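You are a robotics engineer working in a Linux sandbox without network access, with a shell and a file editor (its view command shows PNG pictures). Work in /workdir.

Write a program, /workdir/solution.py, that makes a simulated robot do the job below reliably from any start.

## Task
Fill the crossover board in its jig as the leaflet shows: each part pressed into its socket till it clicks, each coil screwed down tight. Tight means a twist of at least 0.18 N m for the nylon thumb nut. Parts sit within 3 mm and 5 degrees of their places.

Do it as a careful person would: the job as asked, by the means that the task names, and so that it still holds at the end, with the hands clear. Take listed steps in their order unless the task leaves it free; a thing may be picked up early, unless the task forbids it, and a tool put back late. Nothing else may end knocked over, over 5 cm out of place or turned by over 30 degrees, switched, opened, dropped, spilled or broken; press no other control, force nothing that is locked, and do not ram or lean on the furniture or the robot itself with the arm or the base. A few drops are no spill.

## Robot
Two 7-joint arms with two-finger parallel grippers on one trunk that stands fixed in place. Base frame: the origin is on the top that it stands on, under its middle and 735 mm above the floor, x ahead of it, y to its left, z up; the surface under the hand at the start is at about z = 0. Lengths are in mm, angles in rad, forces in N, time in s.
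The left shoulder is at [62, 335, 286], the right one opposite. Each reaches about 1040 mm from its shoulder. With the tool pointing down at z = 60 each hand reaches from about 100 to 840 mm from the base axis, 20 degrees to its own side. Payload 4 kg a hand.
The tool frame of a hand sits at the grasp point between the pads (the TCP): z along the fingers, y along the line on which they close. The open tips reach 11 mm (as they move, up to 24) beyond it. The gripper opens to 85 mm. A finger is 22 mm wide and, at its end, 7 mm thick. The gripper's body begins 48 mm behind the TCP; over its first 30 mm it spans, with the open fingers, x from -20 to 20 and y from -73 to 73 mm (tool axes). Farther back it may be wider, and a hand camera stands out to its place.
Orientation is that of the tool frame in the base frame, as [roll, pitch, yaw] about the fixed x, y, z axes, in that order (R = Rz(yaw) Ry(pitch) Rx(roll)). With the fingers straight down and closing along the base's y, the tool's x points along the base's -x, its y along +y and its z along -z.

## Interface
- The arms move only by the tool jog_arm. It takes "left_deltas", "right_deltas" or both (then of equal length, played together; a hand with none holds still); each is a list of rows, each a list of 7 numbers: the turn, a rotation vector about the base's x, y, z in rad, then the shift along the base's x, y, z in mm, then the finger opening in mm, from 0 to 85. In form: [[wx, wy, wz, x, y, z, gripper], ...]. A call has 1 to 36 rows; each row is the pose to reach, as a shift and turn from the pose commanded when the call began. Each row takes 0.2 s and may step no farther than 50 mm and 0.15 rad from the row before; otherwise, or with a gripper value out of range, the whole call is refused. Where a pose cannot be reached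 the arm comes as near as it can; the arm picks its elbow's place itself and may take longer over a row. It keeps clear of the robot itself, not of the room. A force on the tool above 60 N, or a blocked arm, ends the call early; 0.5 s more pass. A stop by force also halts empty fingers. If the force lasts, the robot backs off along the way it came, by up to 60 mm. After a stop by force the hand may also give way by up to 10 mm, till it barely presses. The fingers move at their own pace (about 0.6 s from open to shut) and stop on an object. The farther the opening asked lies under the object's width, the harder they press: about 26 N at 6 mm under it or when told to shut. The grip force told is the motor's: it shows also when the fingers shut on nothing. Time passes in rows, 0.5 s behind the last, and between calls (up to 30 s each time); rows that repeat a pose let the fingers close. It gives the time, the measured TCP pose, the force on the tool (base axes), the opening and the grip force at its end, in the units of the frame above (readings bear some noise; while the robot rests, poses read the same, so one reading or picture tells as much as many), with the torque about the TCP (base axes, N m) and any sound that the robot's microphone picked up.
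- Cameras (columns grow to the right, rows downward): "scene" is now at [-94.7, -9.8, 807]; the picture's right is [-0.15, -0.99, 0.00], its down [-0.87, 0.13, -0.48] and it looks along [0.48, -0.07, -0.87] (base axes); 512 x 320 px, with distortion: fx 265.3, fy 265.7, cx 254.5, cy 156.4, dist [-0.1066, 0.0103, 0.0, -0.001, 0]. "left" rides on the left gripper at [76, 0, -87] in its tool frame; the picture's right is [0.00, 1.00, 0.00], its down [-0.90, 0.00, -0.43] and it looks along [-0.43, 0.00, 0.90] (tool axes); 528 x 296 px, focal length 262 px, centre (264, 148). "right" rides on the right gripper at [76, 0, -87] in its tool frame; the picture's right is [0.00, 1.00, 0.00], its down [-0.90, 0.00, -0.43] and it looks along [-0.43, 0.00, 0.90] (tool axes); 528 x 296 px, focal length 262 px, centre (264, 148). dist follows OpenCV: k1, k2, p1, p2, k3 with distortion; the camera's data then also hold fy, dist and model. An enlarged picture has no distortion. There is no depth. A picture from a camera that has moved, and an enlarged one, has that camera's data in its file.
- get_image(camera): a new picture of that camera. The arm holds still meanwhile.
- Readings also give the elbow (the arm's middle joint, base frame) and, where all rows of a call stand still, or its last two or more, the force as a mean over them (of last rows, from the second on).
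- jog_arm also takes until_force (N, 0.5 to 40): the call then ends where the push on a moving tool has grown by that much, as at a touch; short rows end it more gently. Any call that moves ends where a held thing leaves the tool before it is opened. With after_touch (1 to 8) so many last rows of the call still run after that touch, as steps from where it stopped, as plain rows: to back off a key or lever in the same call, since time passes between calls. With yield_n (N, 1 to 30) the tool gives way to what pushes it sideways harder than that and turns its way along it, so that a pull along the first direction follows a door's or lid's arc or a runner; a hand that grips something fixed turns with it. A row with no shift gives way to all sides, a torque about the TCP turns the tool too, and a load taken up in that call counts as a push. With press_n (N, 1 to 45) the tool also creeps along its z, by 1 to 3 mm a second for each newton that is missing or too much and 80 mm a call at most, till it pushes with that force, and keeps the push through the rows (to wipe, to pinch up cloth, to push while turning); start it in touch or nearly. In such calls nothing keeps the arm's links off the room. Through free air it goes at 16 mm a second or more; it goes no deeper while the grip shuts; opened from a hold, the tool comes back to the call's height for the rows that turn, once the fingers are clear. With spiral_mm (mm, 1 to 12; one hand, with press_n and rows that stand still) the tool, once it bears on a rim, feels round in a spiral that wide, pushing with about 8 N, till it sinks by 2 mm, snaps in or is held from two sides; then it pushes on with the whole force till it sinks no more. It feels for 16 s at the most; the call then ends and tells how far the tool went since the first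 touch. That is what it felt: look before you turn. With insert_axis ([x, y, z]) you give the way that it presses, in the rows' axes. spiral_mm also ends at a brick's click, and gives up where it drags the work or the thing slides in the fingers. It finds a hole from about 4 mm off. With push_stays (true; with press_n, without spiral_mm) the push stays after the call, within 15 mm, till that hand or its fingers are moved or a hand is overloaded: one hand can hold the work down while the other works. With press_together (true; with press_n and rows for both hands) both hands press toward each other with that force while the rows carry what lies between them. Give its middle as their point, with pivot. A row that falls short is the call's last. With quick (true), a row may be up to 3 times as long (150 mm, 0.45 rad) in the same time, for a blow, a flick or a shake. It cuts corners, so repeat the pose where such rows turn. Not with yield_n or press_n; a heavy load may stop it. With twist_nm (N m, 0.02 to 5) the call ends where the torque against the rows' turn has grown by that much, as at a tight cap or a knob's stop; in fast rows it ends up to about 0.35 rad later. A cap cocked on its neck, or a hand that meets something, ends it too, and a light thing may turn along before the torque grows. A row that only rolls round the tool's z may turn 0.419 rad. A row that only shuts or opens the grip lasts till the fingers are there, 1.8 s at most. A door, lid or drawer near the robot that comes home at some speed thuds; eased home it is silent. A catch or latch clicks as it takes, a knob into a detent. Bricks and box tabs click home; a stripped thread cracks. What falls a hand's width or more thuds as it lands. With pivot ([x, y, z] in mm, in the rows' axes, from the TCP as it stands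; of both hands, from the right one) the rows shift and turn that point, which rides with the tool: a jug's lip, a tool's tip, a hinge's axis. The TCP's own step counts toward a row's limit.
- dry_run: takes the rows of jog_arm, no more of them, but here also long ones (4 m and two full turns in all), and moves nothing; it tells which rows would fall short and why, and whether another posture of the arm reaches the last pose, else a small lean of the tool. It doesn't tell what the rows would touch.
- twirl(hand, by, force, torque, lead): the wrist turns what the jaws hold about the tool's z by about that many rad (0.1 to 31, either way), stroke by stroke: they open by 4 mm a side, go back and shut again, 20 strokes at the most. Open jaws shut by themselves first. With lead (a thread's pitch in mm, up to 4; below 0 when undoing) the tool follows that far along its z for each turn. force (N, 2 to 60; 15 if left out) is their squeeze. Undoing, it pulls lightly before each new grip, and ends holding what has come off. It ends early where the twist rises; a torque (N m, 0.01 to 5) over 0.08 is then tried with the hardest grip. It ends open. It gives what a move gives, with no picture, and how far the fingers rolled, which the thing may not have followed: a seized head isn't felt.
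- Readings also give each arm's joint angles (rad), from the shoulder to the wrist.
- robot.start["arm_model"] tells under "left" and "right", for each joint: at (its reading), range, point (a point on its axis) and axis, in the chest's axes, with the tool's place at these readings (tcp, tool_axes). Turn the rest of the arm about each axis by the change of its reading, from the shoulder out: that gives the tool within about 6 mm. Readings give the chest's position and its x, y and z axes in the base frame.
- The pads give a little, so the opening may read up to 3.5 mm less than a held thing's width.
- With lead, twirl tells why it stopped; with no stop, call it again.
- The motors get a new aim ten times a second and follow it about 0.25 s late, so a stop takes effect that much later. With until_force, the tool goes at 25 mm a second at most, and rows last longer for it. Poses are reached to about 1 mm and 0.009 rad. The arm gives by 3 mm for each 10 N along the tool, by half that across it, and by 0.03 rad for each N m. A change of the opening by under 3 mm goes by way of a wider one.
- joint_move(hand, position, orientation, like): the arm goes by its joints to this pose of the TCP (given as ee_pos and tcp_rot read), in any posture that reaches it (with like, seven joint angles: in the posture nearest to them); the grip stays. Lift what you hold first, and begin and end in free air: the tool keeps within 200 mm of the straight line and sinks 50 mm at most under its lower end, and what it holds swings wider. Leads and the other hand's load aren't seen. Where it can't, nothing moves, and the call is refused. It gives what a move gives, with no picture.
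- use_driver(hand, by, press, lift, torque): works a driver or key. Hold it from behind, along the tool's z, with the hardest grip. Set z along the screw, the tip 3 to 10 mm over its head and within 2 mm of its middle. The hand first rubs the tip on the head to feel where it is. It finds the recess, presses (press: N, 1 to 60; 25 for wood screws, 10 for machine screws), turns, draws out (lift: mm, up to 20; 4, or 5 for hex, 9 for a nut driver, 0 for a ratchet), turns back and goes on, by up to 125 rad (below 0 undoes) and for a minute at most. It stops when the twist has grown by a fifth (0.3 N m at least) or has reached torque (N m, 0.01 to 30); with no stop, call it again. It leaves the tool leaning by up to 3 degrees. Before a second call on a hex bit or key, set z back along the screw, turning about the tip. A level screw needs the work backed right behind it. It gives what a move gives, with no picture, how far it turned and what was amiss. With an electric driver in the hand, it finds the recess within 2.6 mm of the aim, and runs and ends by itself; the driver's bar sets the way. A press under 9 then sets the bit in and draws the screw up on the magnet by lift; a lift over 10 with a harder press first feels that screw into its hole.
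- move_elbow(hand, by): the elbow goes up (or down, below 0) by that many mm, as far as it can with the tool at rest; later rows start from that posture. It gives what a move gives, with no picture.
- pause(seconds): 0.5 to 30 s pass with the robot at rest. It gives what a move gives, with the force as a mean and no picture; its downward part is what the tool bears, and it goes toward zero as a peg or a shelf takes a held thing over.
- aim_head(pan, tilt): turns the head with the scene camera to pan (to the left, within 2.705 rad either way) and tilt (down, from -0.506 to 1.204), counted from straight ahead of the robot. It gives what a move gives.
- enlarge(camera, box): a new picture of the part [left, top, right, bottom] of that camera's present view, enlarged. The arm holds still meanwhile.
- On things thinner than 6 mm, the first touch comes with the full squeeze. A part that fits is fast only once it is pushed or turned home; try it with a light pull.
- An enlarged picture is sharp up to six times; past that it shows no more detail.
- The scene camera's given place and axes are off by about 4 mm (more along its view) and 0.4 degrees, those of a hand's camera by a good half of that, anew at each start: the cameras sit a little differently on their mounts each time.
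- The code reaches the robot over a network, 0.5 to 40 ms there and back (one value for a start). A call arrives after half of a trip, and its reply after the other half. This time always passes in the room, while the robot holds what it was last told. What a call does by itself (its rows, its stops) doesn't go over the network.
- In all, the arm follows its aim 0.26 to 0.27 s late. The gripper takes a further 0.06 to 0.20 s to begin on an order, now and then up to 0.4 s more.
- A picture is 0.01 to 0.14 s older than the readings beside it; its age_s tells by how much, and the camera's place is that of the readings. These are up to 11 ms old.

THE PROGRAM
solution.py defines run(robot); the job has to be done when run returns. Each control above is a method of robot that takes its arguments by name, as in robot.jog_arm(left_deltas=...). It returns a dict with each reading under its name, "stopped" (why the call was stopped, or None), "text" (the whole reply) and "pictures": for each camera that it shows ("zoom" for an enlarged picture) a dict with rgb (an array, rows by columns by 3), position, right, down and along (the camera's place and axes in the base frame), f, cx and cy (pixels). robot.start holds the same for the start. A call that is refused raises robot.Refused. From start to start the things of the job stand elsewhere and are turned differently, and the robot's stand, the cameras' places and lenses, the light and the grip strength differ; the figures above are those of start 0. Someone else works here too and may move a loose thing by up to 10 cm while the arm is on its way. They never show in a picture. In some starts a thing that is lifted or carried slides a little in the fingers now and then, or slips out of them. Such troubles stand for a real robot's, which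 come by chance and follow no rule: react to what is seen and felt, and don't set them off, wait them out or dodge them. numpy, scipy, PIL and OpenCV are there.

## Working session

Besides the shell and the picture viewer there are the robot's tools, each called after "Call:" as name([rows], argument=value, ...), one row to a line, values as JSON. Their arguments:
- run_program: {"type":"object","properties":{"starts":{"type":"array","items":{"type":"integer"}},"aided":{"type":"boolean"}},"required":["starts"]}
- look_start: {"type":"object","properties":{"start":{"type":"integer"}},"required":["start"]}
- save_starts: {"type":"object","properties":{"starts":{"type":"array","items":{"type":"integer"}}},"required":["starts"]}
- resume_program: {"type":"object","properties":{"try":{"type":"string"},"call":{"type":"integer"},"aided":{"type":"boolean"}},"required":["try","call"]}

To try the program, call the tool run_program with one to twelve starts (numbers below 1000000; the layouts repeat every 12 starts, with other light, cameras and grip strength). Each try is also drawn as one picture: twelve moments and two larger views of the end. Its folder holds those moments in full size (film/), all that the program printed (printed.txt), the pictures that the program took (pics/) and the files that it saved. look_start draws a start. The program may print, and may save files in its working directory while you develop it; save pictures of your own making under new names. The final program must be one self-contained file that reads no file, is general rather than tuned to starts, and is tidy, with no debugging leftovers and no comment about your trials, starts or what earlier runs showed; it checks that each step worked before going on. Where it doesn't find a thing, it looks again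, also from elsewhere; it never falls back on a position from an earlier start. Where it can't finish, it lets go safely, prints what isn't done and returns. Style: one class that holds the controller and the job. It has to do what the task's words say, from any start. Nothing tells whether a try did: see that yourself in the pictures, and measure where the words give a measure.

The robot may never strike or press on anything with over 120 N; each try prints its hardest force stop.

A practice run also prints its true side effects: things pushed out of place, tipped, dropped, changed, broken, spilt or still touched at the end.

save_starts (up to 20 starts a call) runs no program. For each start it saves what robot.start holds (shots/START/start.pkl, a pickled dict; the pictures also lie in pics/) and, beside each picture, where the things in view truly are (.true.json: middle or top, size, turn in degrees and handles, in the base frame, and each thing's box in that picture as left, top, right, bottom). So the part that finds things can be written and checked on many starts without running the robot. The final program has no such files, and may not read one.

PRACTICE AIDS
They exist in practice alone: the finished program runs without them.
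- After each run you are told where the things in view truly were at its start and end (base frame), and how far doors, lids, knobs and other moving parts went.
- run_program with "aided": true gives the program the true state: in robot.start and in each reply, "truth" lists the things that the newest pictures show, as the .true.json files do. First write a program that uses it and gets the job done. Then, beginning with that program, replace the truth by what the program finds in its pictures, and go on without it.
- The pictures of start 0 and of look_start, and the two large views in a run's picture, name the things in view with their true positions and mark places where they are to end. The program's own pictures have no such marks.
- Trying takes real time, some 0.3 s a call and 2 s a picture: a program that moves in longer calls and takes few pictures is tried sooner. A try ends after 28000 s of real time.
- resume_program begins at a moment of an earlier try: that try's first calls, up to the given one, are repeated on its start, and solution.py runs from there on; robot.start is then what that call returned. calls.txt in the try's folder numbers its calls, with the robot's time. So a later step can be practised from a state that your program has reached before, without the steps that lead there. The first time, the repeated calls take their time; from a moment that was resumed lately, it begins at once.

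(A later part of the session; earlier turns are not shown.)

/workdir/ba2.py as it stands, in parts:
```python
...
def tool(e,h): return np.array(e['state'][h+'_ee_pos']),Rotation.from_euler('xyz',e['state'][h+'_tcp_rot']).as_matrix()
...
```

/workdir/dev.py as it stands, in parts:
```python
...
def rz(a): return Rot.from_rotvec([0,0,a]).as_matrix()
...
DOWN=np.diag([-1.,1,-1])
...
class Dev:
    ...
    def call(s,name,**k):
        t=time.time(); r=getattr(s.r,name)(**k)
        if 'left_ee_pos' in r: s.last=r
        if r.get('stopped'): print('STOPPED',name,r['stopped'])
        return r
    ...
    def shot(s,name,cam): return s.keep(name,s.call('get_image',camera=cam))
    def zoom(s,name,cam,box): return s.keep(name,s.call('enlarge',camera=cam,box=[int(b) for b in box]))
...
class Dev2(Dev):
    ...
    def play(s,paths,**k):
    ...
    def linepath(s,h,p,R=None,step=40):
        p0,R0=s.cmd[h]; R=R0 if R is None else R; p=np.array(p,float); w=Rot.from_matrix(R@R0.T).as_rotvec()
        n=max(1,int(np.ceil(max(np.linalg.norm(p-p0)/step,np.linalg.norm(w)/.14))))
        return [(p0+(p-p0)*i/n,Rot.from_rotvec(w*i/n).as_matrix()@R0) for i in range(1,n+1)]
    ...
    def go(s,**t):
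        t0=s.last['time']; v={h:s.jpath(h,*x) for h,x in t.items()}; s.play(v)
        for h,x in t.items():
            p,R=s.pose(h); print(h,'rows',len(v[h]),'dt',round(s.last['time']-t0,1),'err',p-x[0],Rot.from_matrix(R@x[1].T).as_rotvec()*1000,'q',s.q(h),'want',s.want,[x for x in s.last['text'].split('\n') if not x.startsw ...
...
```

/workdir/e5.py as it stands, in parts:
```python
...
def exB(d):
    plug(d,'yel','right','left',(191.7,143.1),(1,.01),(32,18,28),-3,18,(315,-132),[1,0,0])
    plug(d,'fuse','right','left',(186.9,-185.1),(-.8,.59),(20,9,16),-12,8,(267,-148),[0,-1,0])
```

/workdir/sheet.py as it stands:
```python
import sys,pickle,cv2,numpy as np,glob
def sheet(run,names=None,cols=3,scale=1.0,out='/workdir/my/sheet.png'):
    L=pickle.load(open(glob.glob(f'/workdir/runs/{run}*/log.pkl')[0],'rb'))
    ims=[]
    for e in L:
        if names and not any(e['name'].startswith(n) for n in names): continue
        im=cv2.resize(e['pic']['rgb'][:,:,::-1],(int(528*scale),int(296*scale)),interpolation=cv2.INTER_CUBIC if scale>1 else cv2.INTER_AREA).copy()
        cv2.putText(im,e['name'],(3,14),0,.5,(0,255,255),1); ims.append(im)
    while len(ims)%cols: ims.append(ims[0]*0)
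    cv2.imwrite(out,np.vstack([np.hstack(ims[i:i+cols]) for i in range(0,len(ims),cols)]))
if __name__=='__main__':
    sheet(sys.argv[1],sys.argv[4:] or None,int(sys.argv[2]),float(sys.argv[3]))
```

Call:
run_program(starts=[0,12])

```text
start 0: the program ran to its end; ended at 124 s after 43 calls; force stops 0; side effects: none; picture: runs/008_start0/film.png
truly, at the start (base frame, mm): large copper coil middle [388.0, 143.0, 12.0], turned 136.0 degrees; medium copper coil middle [460.0, 303.0, 10.0], turned 170.0 degrees; small copper coil middle [428.0, 71.0, 9.0], turned 0.0 degrees; blue capacitor middle [144.0, -213.0, 10.0], turned -98.0 degrees; ceramic resistor middle [225.0, 277.0, 6.0], turned 73.0 degrees; yellow capacitor middle [202.0, -271.0, 9.0], turned 84.0 degrees; ceramic resistor middle [155.0, -81.0, 6.0], turned -53.0 degrees; ceramic resistor middle [151.0, -323.0, 6.0], turned 168.0 degrees; yellow capacitor middle [189.0, 143.0, 9.0], turned 177.0 degrees; blue capacitor middle [291.0, -328.0, 15.0], turned -87.0 degrees; green terminal block middle [424.0, -450.0, 7.0], turned 1.0 degrees; red capacitor middle [387.0, 299.0, 6.0], turned -113.0 degrees; plug-in fuse middle [190.0, -187.0, 5.0], turned 54.0 degrees; grey terminal block middle [468.0, -132.0, 7.0], turned -78.0 degrees; red capacitor middle [456.0, 193.0, 6.0], turned 89.0 degrees; grey terminal block middle [221.0, -105.0, 7.0], turned 95.0 degrees
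truly, at the end (base frame, mm): large copper coil middle [372.0, -82.0, 26.0], turned 136.0 degrees; medium copper coil middle [460.0, 303.0, 10.0], turned 170.0 degrees; small copper coil middle [428.0, 71.0, 9.0], turned 0.0 degrees; blue capacitor middle [144.0, -213.0, 10.0], turned -98.0 degrees; ceramic resistor middle [225.0, 277.0, 6.0], turned 73.0 degrees; yellow capacitor middle [202.0, -271.0, 9.0], turned 84.0 degrees; ceramic resistor middle [155.0, -81.0, 6.0], turned -53.0 degrees; ceramic resistor middle [151.0, -323.0, 6.0], turned 168.0 degrees; yellow capacitor middle [189.0, 143.0, 9.0], turned 177.0 degrees; blue capacitor middle [292.0, -328.0, 15.0], turned -86.0 degrees; green terminal block middle [424.0, -450.0, 7.0], turned 1.0 degrees; red capacitor middle [387.0, 299.0, 6.0], turned -113.0 degrees; plug-in fuse middle [190.0, -187.0, 5.0], turned 54.0 degrees; grey terminal block middle [468.0, -132.0, 7.0], turned -78.0 degrees; red capacitor middle [456.0, 193.0, 6.0], turned 89.0 degrees; grey terminal block middle [221.0, -105.0, 7.0], turned 95.0 degrees

over t 21.5 p [371.7, -81.9, 82.6] rot [3.14, 0.0, 3.082] F [1.0, 0.1, 0.4] T [0.03, 0.0, -0.01] op 23.8 gf 24.1 q [0.103, 0.717, -0.846, 1.963, 0.749, 0.806, 1.703] []
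STOPPED jog_arm stopped in row 8 (right hand): the force on the tool changed by as much as was asked; the commanded pose now lies on the row's line, as far along as the tool got
down t 23.7 p [372.9, -81.6, 71.6] rot [3.14, 0.002, 3.081] F [0.2, -0.3, 0.3] T [-0.07, -0.04, 0.01] op 23.5 gf 23.9 q [0.119, 0.737, -0.822, 1.969, 0.773, 0.782, 1.684] ["stopped in row 8 (right hand): the force on the tool changed by as much as was asked; the commanded pose now lies on the row's line, as far along as the tool got"]
stroke0 t 27.7 p [371.5, -82.1, 70.8] rot [3.14, -0.007, -1.712] F [0.5, 0.6, -1.0] T [0.02, 0.03, -0.01] op 23.5 gf 23.3 q [1.379, 0.812, 1.096, 2.012, -0.923, 0.935, -1.494] []
18.351252555847168 33.6
stroke1 t 37.6 p [371.5, -81.7, 69.6] rot [-3.14, -0.002, -1.717] F [-2.0, -0.4, -0.4] T [0.04, -0.02, -0.02] op 23.1 gf 22.5 q [1.431, 0.894, 1.223, 2.021, -1.019, 1.031, -1.407] []
20.358631372451782 43.6
stroke2 t 47.6 p [371.4, -82.1, 69.1] rot [-3.14, -0.001, -1.712] F [0.3, -1.1, 0.1] T [0.08, 0.01, -0.01] op 23.1 gf 22.9 q [1.354, 0.785, 1.045, 2.019, -0.901, 0.892, -1.513] []
20.752694845199585 53.9
stroke3 t 57.8 p [371.6, -81.8, 68.2] rot [3.14, -0.005, -1.712] F [-2.0, -1.4, 1.2] T [0.02, -0.04, -0.01] op 23.3 gf 20.7 q [1.428, 0.899, 1.22, 2.018, -1.019, 1.035, -1.403] []
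21.391871690750122 64.3
stroke4 t 68.3 p [371.3, -82.9, 66.8] rot [-3.141, -0.002, -1.718] F [0.3, -3.3, 0.1] T [-0.04, 0.04, -0.03] op 23.2 gf 23.1 q [1.398, 0.852, 1.147, 2.025, -0.981, 0.969, -1.442] []
19.992756128311157 74.1
stroke5 t 78.1 p [371.2, -82.2, 66.7] rot [-3.142, 0.0, -1.712] F [0.4, -1.3, 0.1] T [-0.01, 0.07, -0.02] op 23.3 gf 20.7 q [1.398, 0.85, 1.145, 2.025, -0.983, 0.965, -1.436] []
20.752179622650146 84.1
stroke6 t 88.0 p [371.5, -82.3, 65.4] rot [3.14, -0.002, -1.721] F [0.9, -2.5, -0.6] T [0.0, 0.04, -0.01] op 23.4 gf 22.7 q [1.372, 0.822, 1.093, 2.023, -0.949, 0.929, -1.477] []
20.62692356109619 94.4
STOPPED twirl the twist at the wrist rose to the torque asked for
twirl t 123.5 p [372.3, -81.8, 64.6] rot [-3.138, 0.003, 0.517] F [-0.3, -0.2, 0.2] T [0.01, 0.01, -0.02] op 35.7 gf 0.2 q [0.463, 0.602, -0.286, 1.984, 0.283, 0.595, -0.421] ['fingers rolled: 5.62', 'strokes: 4', 'stopped: the twist at the wrist rose to the torque asked for']
52.225213289260864
real 237.43761253356934

start 12: the program crashed; ended at 0 s after 1 calls; force stops 0; side effects: none; picture: runs/008_start12/film.png
truly, at the start (base frame, mm): large copper coil middle [388.0, 143.0, 12.0], turned 136.0 degrees; medium copper coil middle [460.0, 303.0, 10.0], turned 170.0 degrees; small copper coil middle [428.0, 71.0, 9.0], turned 0.0 degrees; blue capacitor middle [144.0, -213.0, 10.0], turned -98.0 degrees; ceramic resistor middle [225.0, 277.0, 6.0], turned 73.0 degrees; yellow capacitor middle [202.0, -271.0, 9.0], turned 84.0 degrees; ceramic resistor middle [155.0, -81.0, 6.0], turned -53.0 degrees; ceramic resistor middle [151.0, -323.0, 6.0], turned 168.0 degrees; yellow capacitor middle [189.0, 143.0, 9.0], turned 177.0 degrees; blue capacitor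 middle [291.0, -328.0, 15.0], turned -87.0 degrees; green terminal block middle [424.0, -450.0, 7.0], turned 1.0 degrees; red capacitor middle [387.0, 299.0, 6.0], turned -113.0 degrees; plug-in fuse middle [190.0, -187.0, 5.0], turned 54.0 degrees; grey terminal block middle [468.0, -132.0, 7.0], turned -78.0 degrees; red capacitor middle [456.0, 193.0, 6.0], turned 89.0 degrees; grey terminal block middle [221.0, -105.0, 7.0], turned 95.0 degrees
truly, at the end (base frame, mm): large copper coil middle [388.0, 143.0, 12.0], turned 136.0 degrees; medium copper coil middle [460.0, 303.0, 10.0], turned 170.0 degrees; small copper coil middle [428.0, 71.0, 9.0], turned 0.0 degrees; blue capacitor middle [144.0, -213.0, 10.0], turned -98.0 degrees; ceramic resistor middle [225.0, 277.0, 6.0], turned 73.0 degrees; yellow capacitor middle [202.0, -271.0, 9.0], turned 84.0 degrees; ceramic resistor middle [155.0, -81.0, 6.0], turned -53.0 degrees; ceramic resistor middle [151.0, -323.0, 6.0], turned 168.0 degrees; yellow capacitor middle [189.0, 143.0, 9.0], turned 177.0 degrees; blue capacitor middle [291.0, -328.0, 15.0], turned -87.0 degrees; green terminal block middle [424.0, -450.0, 7.0], turned 1.0 degrees; red capacitor middle [387.0, 299.0, 6.0], turned -113.0 degrees; plug-in fuse middle [190.0, -187.0, 5.0], turned 54.0 degrees; grey terminal block middle [468.0, -132.0, 7.0], turned -78.0 degrees; red capacitor middle [456.0, 193.0, 6.0], turned 89.0 degrees; grey terminal block middle [221.0, -105.0, 7.0], turned 95.0 degrees
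clock 3112.08593249321
real 0.3241403102874756
Traceback (most recent call last):
  File "solution.py", line 182, in run
    try: (exA if abs(robot.start['pictures']['scene']['position'][0]+94.7)<.06 else exB)(d)
         ~~~~~~~~~~~~~~~~~~~~~~~~~~~~~~~~~~~~~~~~~~~~~~~~~~~~~~~~~~~~~~~~~~~~~~~~~~~~~~~^^^
  File "solution.py", line 239, in exB
    plug(d,'yel','right','left',(191.7,143.1),(1,.01),(32,18,28),-3,18,(315,-132),[1,0,0])
    ~~~~^^^^^^^^^^^^^^^^^^^^^^^^^^^^^^^^^^^^^^^^^^^^^^^^^^^^^^^^^^^^^^^^^^^^^^^^^^^^^^^^^^
  File "solution.py", line 219, in plug
    d.go(**{A:(pA+[0,0,50],RA),B:([400,60+sg*200,220],OUT)}); d.move(A,pA,step=20,hold=1); d.setgrip(A,max(0,L-9)); d.show(A,'shut')
    ~~~~^^^^^^^^^^^^^^^^^^^^^^^^^^^^^^^^^^^^^^^^^^^^^^^^^^^^
  File "solution.py", line 100, in go
    t0=s.last['time']; v={h:s.jpath(h,*x) for h,x in t.items()}; s.play(v)
                                                                 ~~~~~~^^^
  File "solution.py", line 79, in play
    out=s.call('jog_arm',**a,**k)
  File "solution.py", line 14, in call
    t=time.time(); r=getattr(s.r,name)(**k)
                     ~~~~~~~~~~~~~~~~~^^^^^
Refused: row 1 steps farther than a row can; nothing moved
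```

```bash
cd /workdir; ls runs
```

```text
002_start1
003_start0
004_start0
005_start0
006_start0
007_start0
008_start0
008_start12
```

```bash
cd /workdir; head -8 runs/008_start0/printed.txt | cut -c1-250; sed -i 's/np.linspace(0,1,200)/np.linspace(0,1,900)/' dev.py; python3 - <<'EOF'
import re
s=open('/workdir/e5.py').read()
s=s.replace("(exA if abs(robot.start['pictures']['scene']['position'][0]+94.7)<.06 else exB)(d)","exB(d)")
open('/workdir/e5.py','w').write(s)
EOF
cat dev.py kin.py e5.py > solution.py; nproc; ps aux --sort=-%cpu | head -5 | cut -c1-200
```

```text
clock 3109.0555896759033
left rows 20 dt 5.1 err [-0.2 -1.3  0.6] [ 4.14  3.23 -0.  ] q [ 0.69  0.53  0.24  2.06 -0.21  0.58  0.29] want [-0.7   0.63  0.    1.81 -0.    0.7   0.4 ] []
right rows 22 dt 5.1 err [ 0.4  0.1 -0.3] [ 4.76 -3.56  2.01] q [-0.72  0.63 -0.02  1.81  0.01  0.7   0.4 ] want [-0.7   0.63  0.    1.81 -0.    0.7   0.4 ] []
shut t 7.5 p [387.2, 143.0, 21.7] rot [-3.134, -0.002, -0.6] F [0.5, 0.4, 0.1] T [0.03, -0.05, -0.01] op 55.8 gf 25.6 q [0.649, 0.649, 0.176, 2.101, -0.255, 0.407, 0.326] []
left rows 6 dt 1.9 err [-0.7 -1.5  2.2] [-2.59 -3.08  3.  ] q [ 1.07  0.74  0.25  1.57 -0.22  0.85 -0.14] want [ 0.92  0.74  0.    1.57 -0.    0.83 -0.32] []
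over t 10.5 p [371.3, -83.5, 78.2] rot [-3.142, -0.004, -0.597] F [-0.7, -0.8, -2.0] T [0.02, -0.01, -0.02] op 55.8 gf 25.4 q [1.075, 0.742, 0.251, 1.573, -0.223, 0.853, -0.143] []
STOPPED jog_arm stopped in row 9 (left hand): the force on the tool changed by as much as was asked; the commanded pose now lies on the row's line, as far along as the tool got
down t 13.0 p [372.0, -81.8, 35.6] rot [-3.14, -0.004, -0.597] F [-0.4, -0.2, -1.7] T [0.01, 0.0, 0.01] op 55.8 gf 25.9 q [1.072, 0.812, 0.248, 1.602, -0.258, 0.757, -0.113] ["stopped in row 9 (left hand): the force on the tool changed by as much as 
2
USER       PID %CPU %MEM    VSZ   RSS TTY      STAT START   TIME COMMAND
root         1  0.1  0.3  64908 12952 ?        S<Ll 19:18   0:17 /process_api --firecracker-init --addr 0.0.0.0:2024 --max-ws-buffer-size 32768 --block-local-connections --log-vsock-port 5002 --contro
root      1703  0.0  0.0      0     0 ?        I    20:55   0:00 [kworker/0:1-virtio_vsock]
root        15  0.0  0.0      0     0 ?        I    19:18   0:00 [rcu_preempt]
```

Call:
run_program(starts=[0])

```text
start 0: the program crashed; ended at 62 s after 41 calls; force stops 0; side effects: none; picture: runs/009_start0/film.png
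truly, at the start (base frame, mm): large copper coil middle [388.0, 143.0, 12.0], turned 136.0 degrees; medium copper coil middle [460.0, 303.0, 10.0], turned 170.0 degrees; small copper coil middle [428.0, 71.0, 9.0], turned 0.0 degrees; blue capacitor middle [144.0, -213.0, 10.0], turned -98.0 degrees; ceramic resistor middle [225.0, 277.0, 6.0], turned 73.0 degrees; yellow capacitor middle [202.0, -271.0, 9.0], turned 84.0 degrees; ceramic resistor middle [155.0, -81.0, 6.0], turned -53.0 degrees; ceramic resistor middle [151.0, -323.0, 6.0], turned 168.0 degrees; yellow capacitor middle [189.0, 143.0, 9.0], turned 177.0 degrees; blue capacitor middle [291.0, -328.0, 15.0], turned -87.0 degrees; green terminal block middle [424.0, -450.0, 7.0], turned 1.0 degrees; red capacitor middle [387.0, 299.0, 6.0], turned -113.0 degrees; plug-in fuse middle [190.0, -187.0, 5.0], turned 54.0 degrees; grey terminal block middle [468.0, -132.0, 7.0], turned -78.0 degrees; red capacitor middle [456.0, 193.0, 6.0], turned 89.0 degrees; grey terminal block middle [221.0, -105.0, 7.0], turned 95.0 degrees
truly, at the end (base frame, mm): large copper coil middle [388.0, 143.0, 12.0], turned 136.0 degrees; medium copper coil middle [460.0, 303.0, 10.0], turned 170.0 degrees; small copper coil middle [428.0, 71.0, 9.0], turned 0.0 degrees; blue capacitor middle [144.0, -213.0, 10.0], turned -98.0 degrees; ceramic resistor middle [225.0, 277.0, 6.0], turned 73.0 degrees; yellow capacitor middle [202.0, -271.0, 9.0], turned 84.0 degrees; ceramic resistor middle [155.0, -81.0, 6.0], turned -53.0 degrees; ceramic resistor middle [151.0, -323.0, 6.0], turned 168.0 degrees; yellow capacitor middle [315.0, -132.0, 32.0], turned 90.0 degrees; blue capacitor middle [292.0, -328.0, 15.0], turned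 -84.0 degrees; green terminal block middle [424.0, -450.0, 7.0], turned 1.0 degrees; red capacitor middle [387.0, 299.0, 6.0], turned -113.0 degrees; plug-in fuse middle [187.0, -136.0, 5.0], turned 55.0 degrees; grey terminal block middle [468.0, -132.0, 7.0], turned -78.0 degrees; red capacitor middle [456.0, 193.0, 6.0], turned 89.0 degrees; grey terminal block middle [221.0, -105.0, 7.0], turned 95.0 degrees
5] []
-1 [ 0.22 -0.1   2.64] [0.2, 1.7, 6.8] [0.08, 0.04, 0.02] []
-2 [ 0.42 -0.2   1.24] [0.4, 2.4, 6.6] [0.08, 0.01, 0.01] []
-3 [ 0.42 -0.1  -0.06] [-0.1, 1.2, 6.7] [0.08, 0.0, -0.01] ['heard: snap']
-4 [ 0.62 -0.2  -0.06] [-0.6, 2.4, 7.7] [0.12, 0.13, -0.05] []
-5 [ 0.62 -0.2  -0.16] [-2.0, 2.5, 9.9] [0.1, 0.14, -0.03] []
-6 [ 0.62 -0.2  -0.16] [-0.5, 2.5, 10.6] [0.11, 0.17, 0.0] []
pull t 50.2 p [314.4, -131.9, 54.7] rot [-3.138, 0.0, 0.0] F [-0.4, 0.1, 0.4] T [0.03, 0.04, 0.02] op 17.8 gf 20.2 q [1.401, 0.852, 0.581, 1.552, -0.548, 0.909, -0.634] []
margin -0.0810885025840058 [ 0.78  0.28  0.    2.61 -0.    0.25 -1.42]
right rows 10 dt 4.4 err [26.24 -2.58  8.28] [ 3.2   3.86 50.45] q [ 0.12  0.36 -0.7   2.53  0.59  0.4  -1.93] want [ 0.2   0.2   0.    1.94  0.    1.   -0.2 ] []
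left rows 11 dt 4.4 err [  9.9 -35.5  -6.1] [-19.72  20.88  12.2 ] q [ 0.89  0.3   0.79  1.91 -0.27  1.05  0.01] want [ 0.2   0.2   0.    1.94  0.    1.   -0.2 ] []
shut t 61.1 p [224.3, -192.7, 67.5] rot [3.137, 0.007, -0.579] F [0.8, -0.2, 0.1] T [-0.04, 0.0, -0.03] op 11.1 gf 0.1 q [-0.206, 0.979, -1.501, 2.531, 1.244, 1.054, -2.794] []
real 79.54094767570496
Traceback (most recent call last):
  File "solution.py", line 182, in run
    try: exB(d)
         ~~~^^^
  File "solution.py", line 240, in exB
    plug(d,'fuse','right','left',(186.9,-185.1),(-.8,.59),(20,9,16),-12,8,(267,-148),[0,-1,0])
    ~~~~^^^^^^^^^^^^^^^^^^^^^^^^^^^^^^^^^^^^^^^^^^^^^^^^^^^^^^^^^^^^^^^^^^^^^^^^^^^^^^^^^^^^^^
  File "solution.py", line 224, in plug
    d.go(**{A:(pA,RA),B:(pB-zB*60,RB)}); d.zoomat(n+'hB',B,Hh,140)
    ~~~~^^^^^^^^^^^^^^^^^^^^^^^^^^^^^^^
  File "solution.py", line 100, in go
    t0=s.last['time']; v={h:s.jpath(h,*x) for h,x in t.items()}; s.play(v)
                                                                 ~~~~~~^^^
  File "solution.py", line 79, in play
    out=s.call('jog_arm',**a,**k)
  File "solution.py", line 14, in call
    t=time.time(); r=getattr(s.r,name)(**k)
                     ~~~~~~~~~~~~~~~~~^^^^^
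Refused: row 1 steps farther than a row can; nothing moved
```

```bash
cd /workdir; cut -c1-220 runs/009_start0/printed.txt | head -30; python3 sheet.py 009 3 0.9
```

```text
clock 6156.17986702919
right rows 49 dt 10.9 err [-0.4   0.43  0.17] [ 3.64 -3.96  2.6 ] q [ 0.84  0.86 -0.8   1.65  0.73  0.95  1.24] want [ 0.2   0.2   0.    1.94  0.    1.   -0.2 ] []
left rows 25 dt 10.9 err [-0.3 -1.3  1.2] [-0.59 -0.    2.  ] q [ 0.41  0.19  0.25  1.95 -0.06  1.01 -0.14] want [ 0.2   0.2   0.    1.94  0.    1.   -0.2 ] []
shut t 13.9 p [187.9, 143.1, 25.7] rot [3.14, 0.0, -3.133] F [-0.1, 0.2, -0.3] T [0.0, 0.03, 0.0] op 31.9 gf 25.3 q [0.869, 0.935, -0.735, 1.679, 0.799, 0.852, 1.194] []
right rows 36 dt 7.8 err [ 0.4  -1.2  -0.42] [ 1.62 -4.65  4.13] q [-0.06  0.67 -0.46  2.15 -1.33  0.49 -0.59] want [ 0.16  0.47 -0.    2.16 -1.23  0.83  0.87] []
left rows 7 dt 7.8 err [-1.6   0.47  0.97] [ 1.81 -0.   -2.  ] q [ 0.07  0.47 -0.12  2.16 -1.2   0.79  0.84] want [ 0.16  0.47 -0.    2.16 -1.23  0.83  0.87] []
around t 24.6 p [399.9, 12.8, 123.3] rot [2.358, 0.002, -0.002] F [-0.2, 0.5, 0.3] T [0.0, 0.01, 0.02] op 32.5 gf 0.0 q [0.141, 0.611, -0.188, 2.154, -1.398, 0.651, 0.99] []
Bshut t 25.7 p [399.9, 12.9, 123.2] rot [2.358, 0.002, -0.002] F [0.0, 1.2, 0.5] T [-0.09, 0.0, -0.1] op 17.8 gf 20.3 q [0.141, 0.611, -0.188, 2.155, -1.398, 0.651, 0.99] []
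A t 25.7 p [400.8, -15.8, 118.4] rot [-3.136, 0.787, -1.562] F [0.2, -0.2, -0.1] T [0.14, 0.03, 0.1] op 31.9 gf 25.9 q [-0.059, 0.67, -0.454, 2.154, -1.332, 0.49, -0.595] []
Aopen t 26.9 p [399.9, 12.8, 123.2] rot [2.358, 0.002, -0.002] F [0.2, 0.5, -0.1] T [0.0, -0.02, 0.01] op 17.8 gf 20.2 q [0.141, 0.611, -0.188, 2.154, -1.398, 0.651, 0.99] []
right rows 14 dt 4.2 err [ 1.5  2.8 -2. ] [-1.59  1.   -2.  ] q [-0.45  0.24 -0.15  1.9   0.04  1.01  0.28] want [ 1.07  0.73  0.    1.51  0.    0.9  -1.07] []
left rows 9 dt 4.2 err [-1.18 -0.9   0.94] [1.59 0.   0.  ] q [ 1.43  0.79  0.62  1.52 -0.52  1.   -0.66] want [ 1.07  0.73  0.    1.51  0.    0.9  -1.07] []
over [ 314.08 -132.     54.56] t 33.5 p [314.2, -132.1, 64.5] rot [-3.14, 0.0, 0.0] F [0.6, 1.0, 0.1] T [0.0, 0.0, 0.03] op 17.8 gf 20.0 q [1.408, 0.836, 0.593, 1.546, -0.543, 0.929, -0.639] []
6 [-0.58 -0.2   6.64] [1.0, 0.7, 0.4] [-0.02, -0.02, 0.0] []
5 [-0.58  0.    5.94] [-0.5, -0.4, 2.2] [0.03, -0.01, 0.04] []
4 [ 0.12 -0.1   5.04] [-0.5, 0.7, 3.2] [-0.01, 0.04, 0.0] []
3 [ 0.22 -0.1   4.64] [-0.9, 1.5, 3.8] [0.03, 0.02, -0.05] []
2 [ 0.32 -0.1   4.54] [-0.9, 1.0, 4.0] [0.08, 0.05, -0.07] []
1 [ 0.42 -0.1   3.74] [-1.2, 1.5, 5.5] [0.05, 0.06, -0.01] []
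0 [ 0.32 -0.1   3.24] [0.8, 0.5, 5.8] [0.06, -0.01, -0.05] []
-1 [ 0.22 -0.1   2.64] [0.2, 1.7, 6.8] [0.08, 0.04, 0.02] []
-2 [ 0.42 -0.2   1.24] [0.4, 2.4, 6.6] [0.08, 0.01, 0.01] []
-3 [ 0.42 -0.1  -0.06] [-0.1, 1.2, 6.7] [0.08, 0.0, -0.01] ['heard: snap']
-4 [ 0.62 -0.2  -0.06] [-0.6, 2.4, 7.7] [0.12, 0.13, -0.05] []
-5 [ 0.62 -0.2  -0.16] [-2.0, 2.5, 9.9] [0.1, 0.14, -0.03] []
-6 [ 0.62 -0.2  -0.16] [-0.5, 2.5, 10.6] [0.11, 0.17, 0.0] []
pull t 50.2 p [314.4, -131.9, 54.7] rot [-3.138, 0.0, 0.0] F [-0.4, 0.1, 0.4] T [0.03, 0.04, 0.02] op 17.8 gf 20.2 q [1.401, 0.852, 0.581, 1.552, -0.548, 0.909, -0.634] []
margin -0.0810885025840058 [ 0.78  0.28  0.    2.61 -0.    0.25 -1.42]
right rows 10 dt 4.4 err [26.24 -2.58  8.28] [ 3.2   3.86 50.45] q [ 0.12  0.36 -0.7   2.53  0.59  0.4  -1.93] want [ 0.2   0.2   0.    1.94  0.    1.   -0.2 ] []
left rows 11 dt 4.4 err [  9.9 -35.5  -6.1] [-19.72  20.88  12.2 ] q [ 0.89  0.3   0.79  1.91 -0.27  1.05  0.01] want [ 0.2   0.2   0.    1.94  0.    1.   -0.2 ] []
```

View /workdir/my/sheet.png

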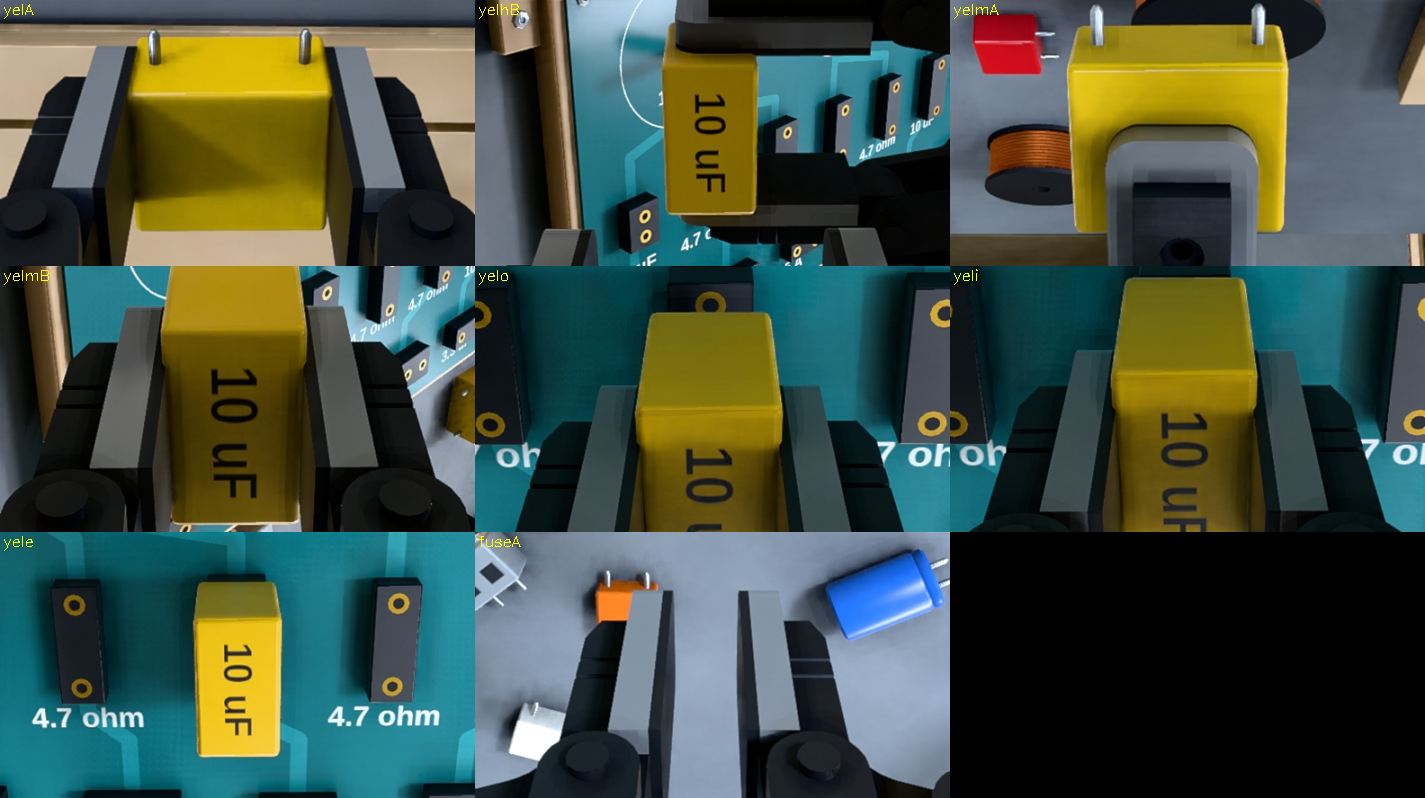

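```bash
cd /workdir
cat > e6.py <<'EOF'
OUT=rz(np.pi)@DOWN
def run(robot):
    d=Dev2(robot); T=time.time()
    def at(h,az,r,z):
        s=1 if h=='left' else -1; a=s*az*D
        return (np.array([62,s*335,z])+rz(a)@[r,0,0],rz(a)@OUT)
    d.play({h:d.linepath(h,d.cmd[h][0]*[1,1,0]+[-60,0,330]) for h in('left','right')})
    d.go(**{h:at(h,66,400,300) for h in('left','right')})
    d.call('aim_head',pan=-0.1,tilt=1.1)
    d.shot('scene','scene')
    for j in range(3):
        for i in range(3):
            w,h=184,115; x=i*(512-w)/2; y=35+j*(285-35-h)/2
            d.zoom(f't{j}{i}','scene',[x,y,x+w,y+h])
    for h in('left','right'):
        d.shot('park_'+h,h)
        for i in range(2): d.zoom(f'park_{h}{i}',h,[i*228,60,i*228+300,60+168])
    d.go(left=at('left',-25,380,330),right=at('right',-5,400,330))
    for h in('left','right'): d.shot('look_'+h,h)
EOF
cat dev.py kin.py e6.py | sed 's/print(h,.rows.*$/pass/' > solution.py; python3 -c "import ast;ast.parse(open('solution.py').read())"; grep -n "p,R=s.pose(h); pass" solution.py
```

```text
102:            p,R=s.pose(h); pass
```

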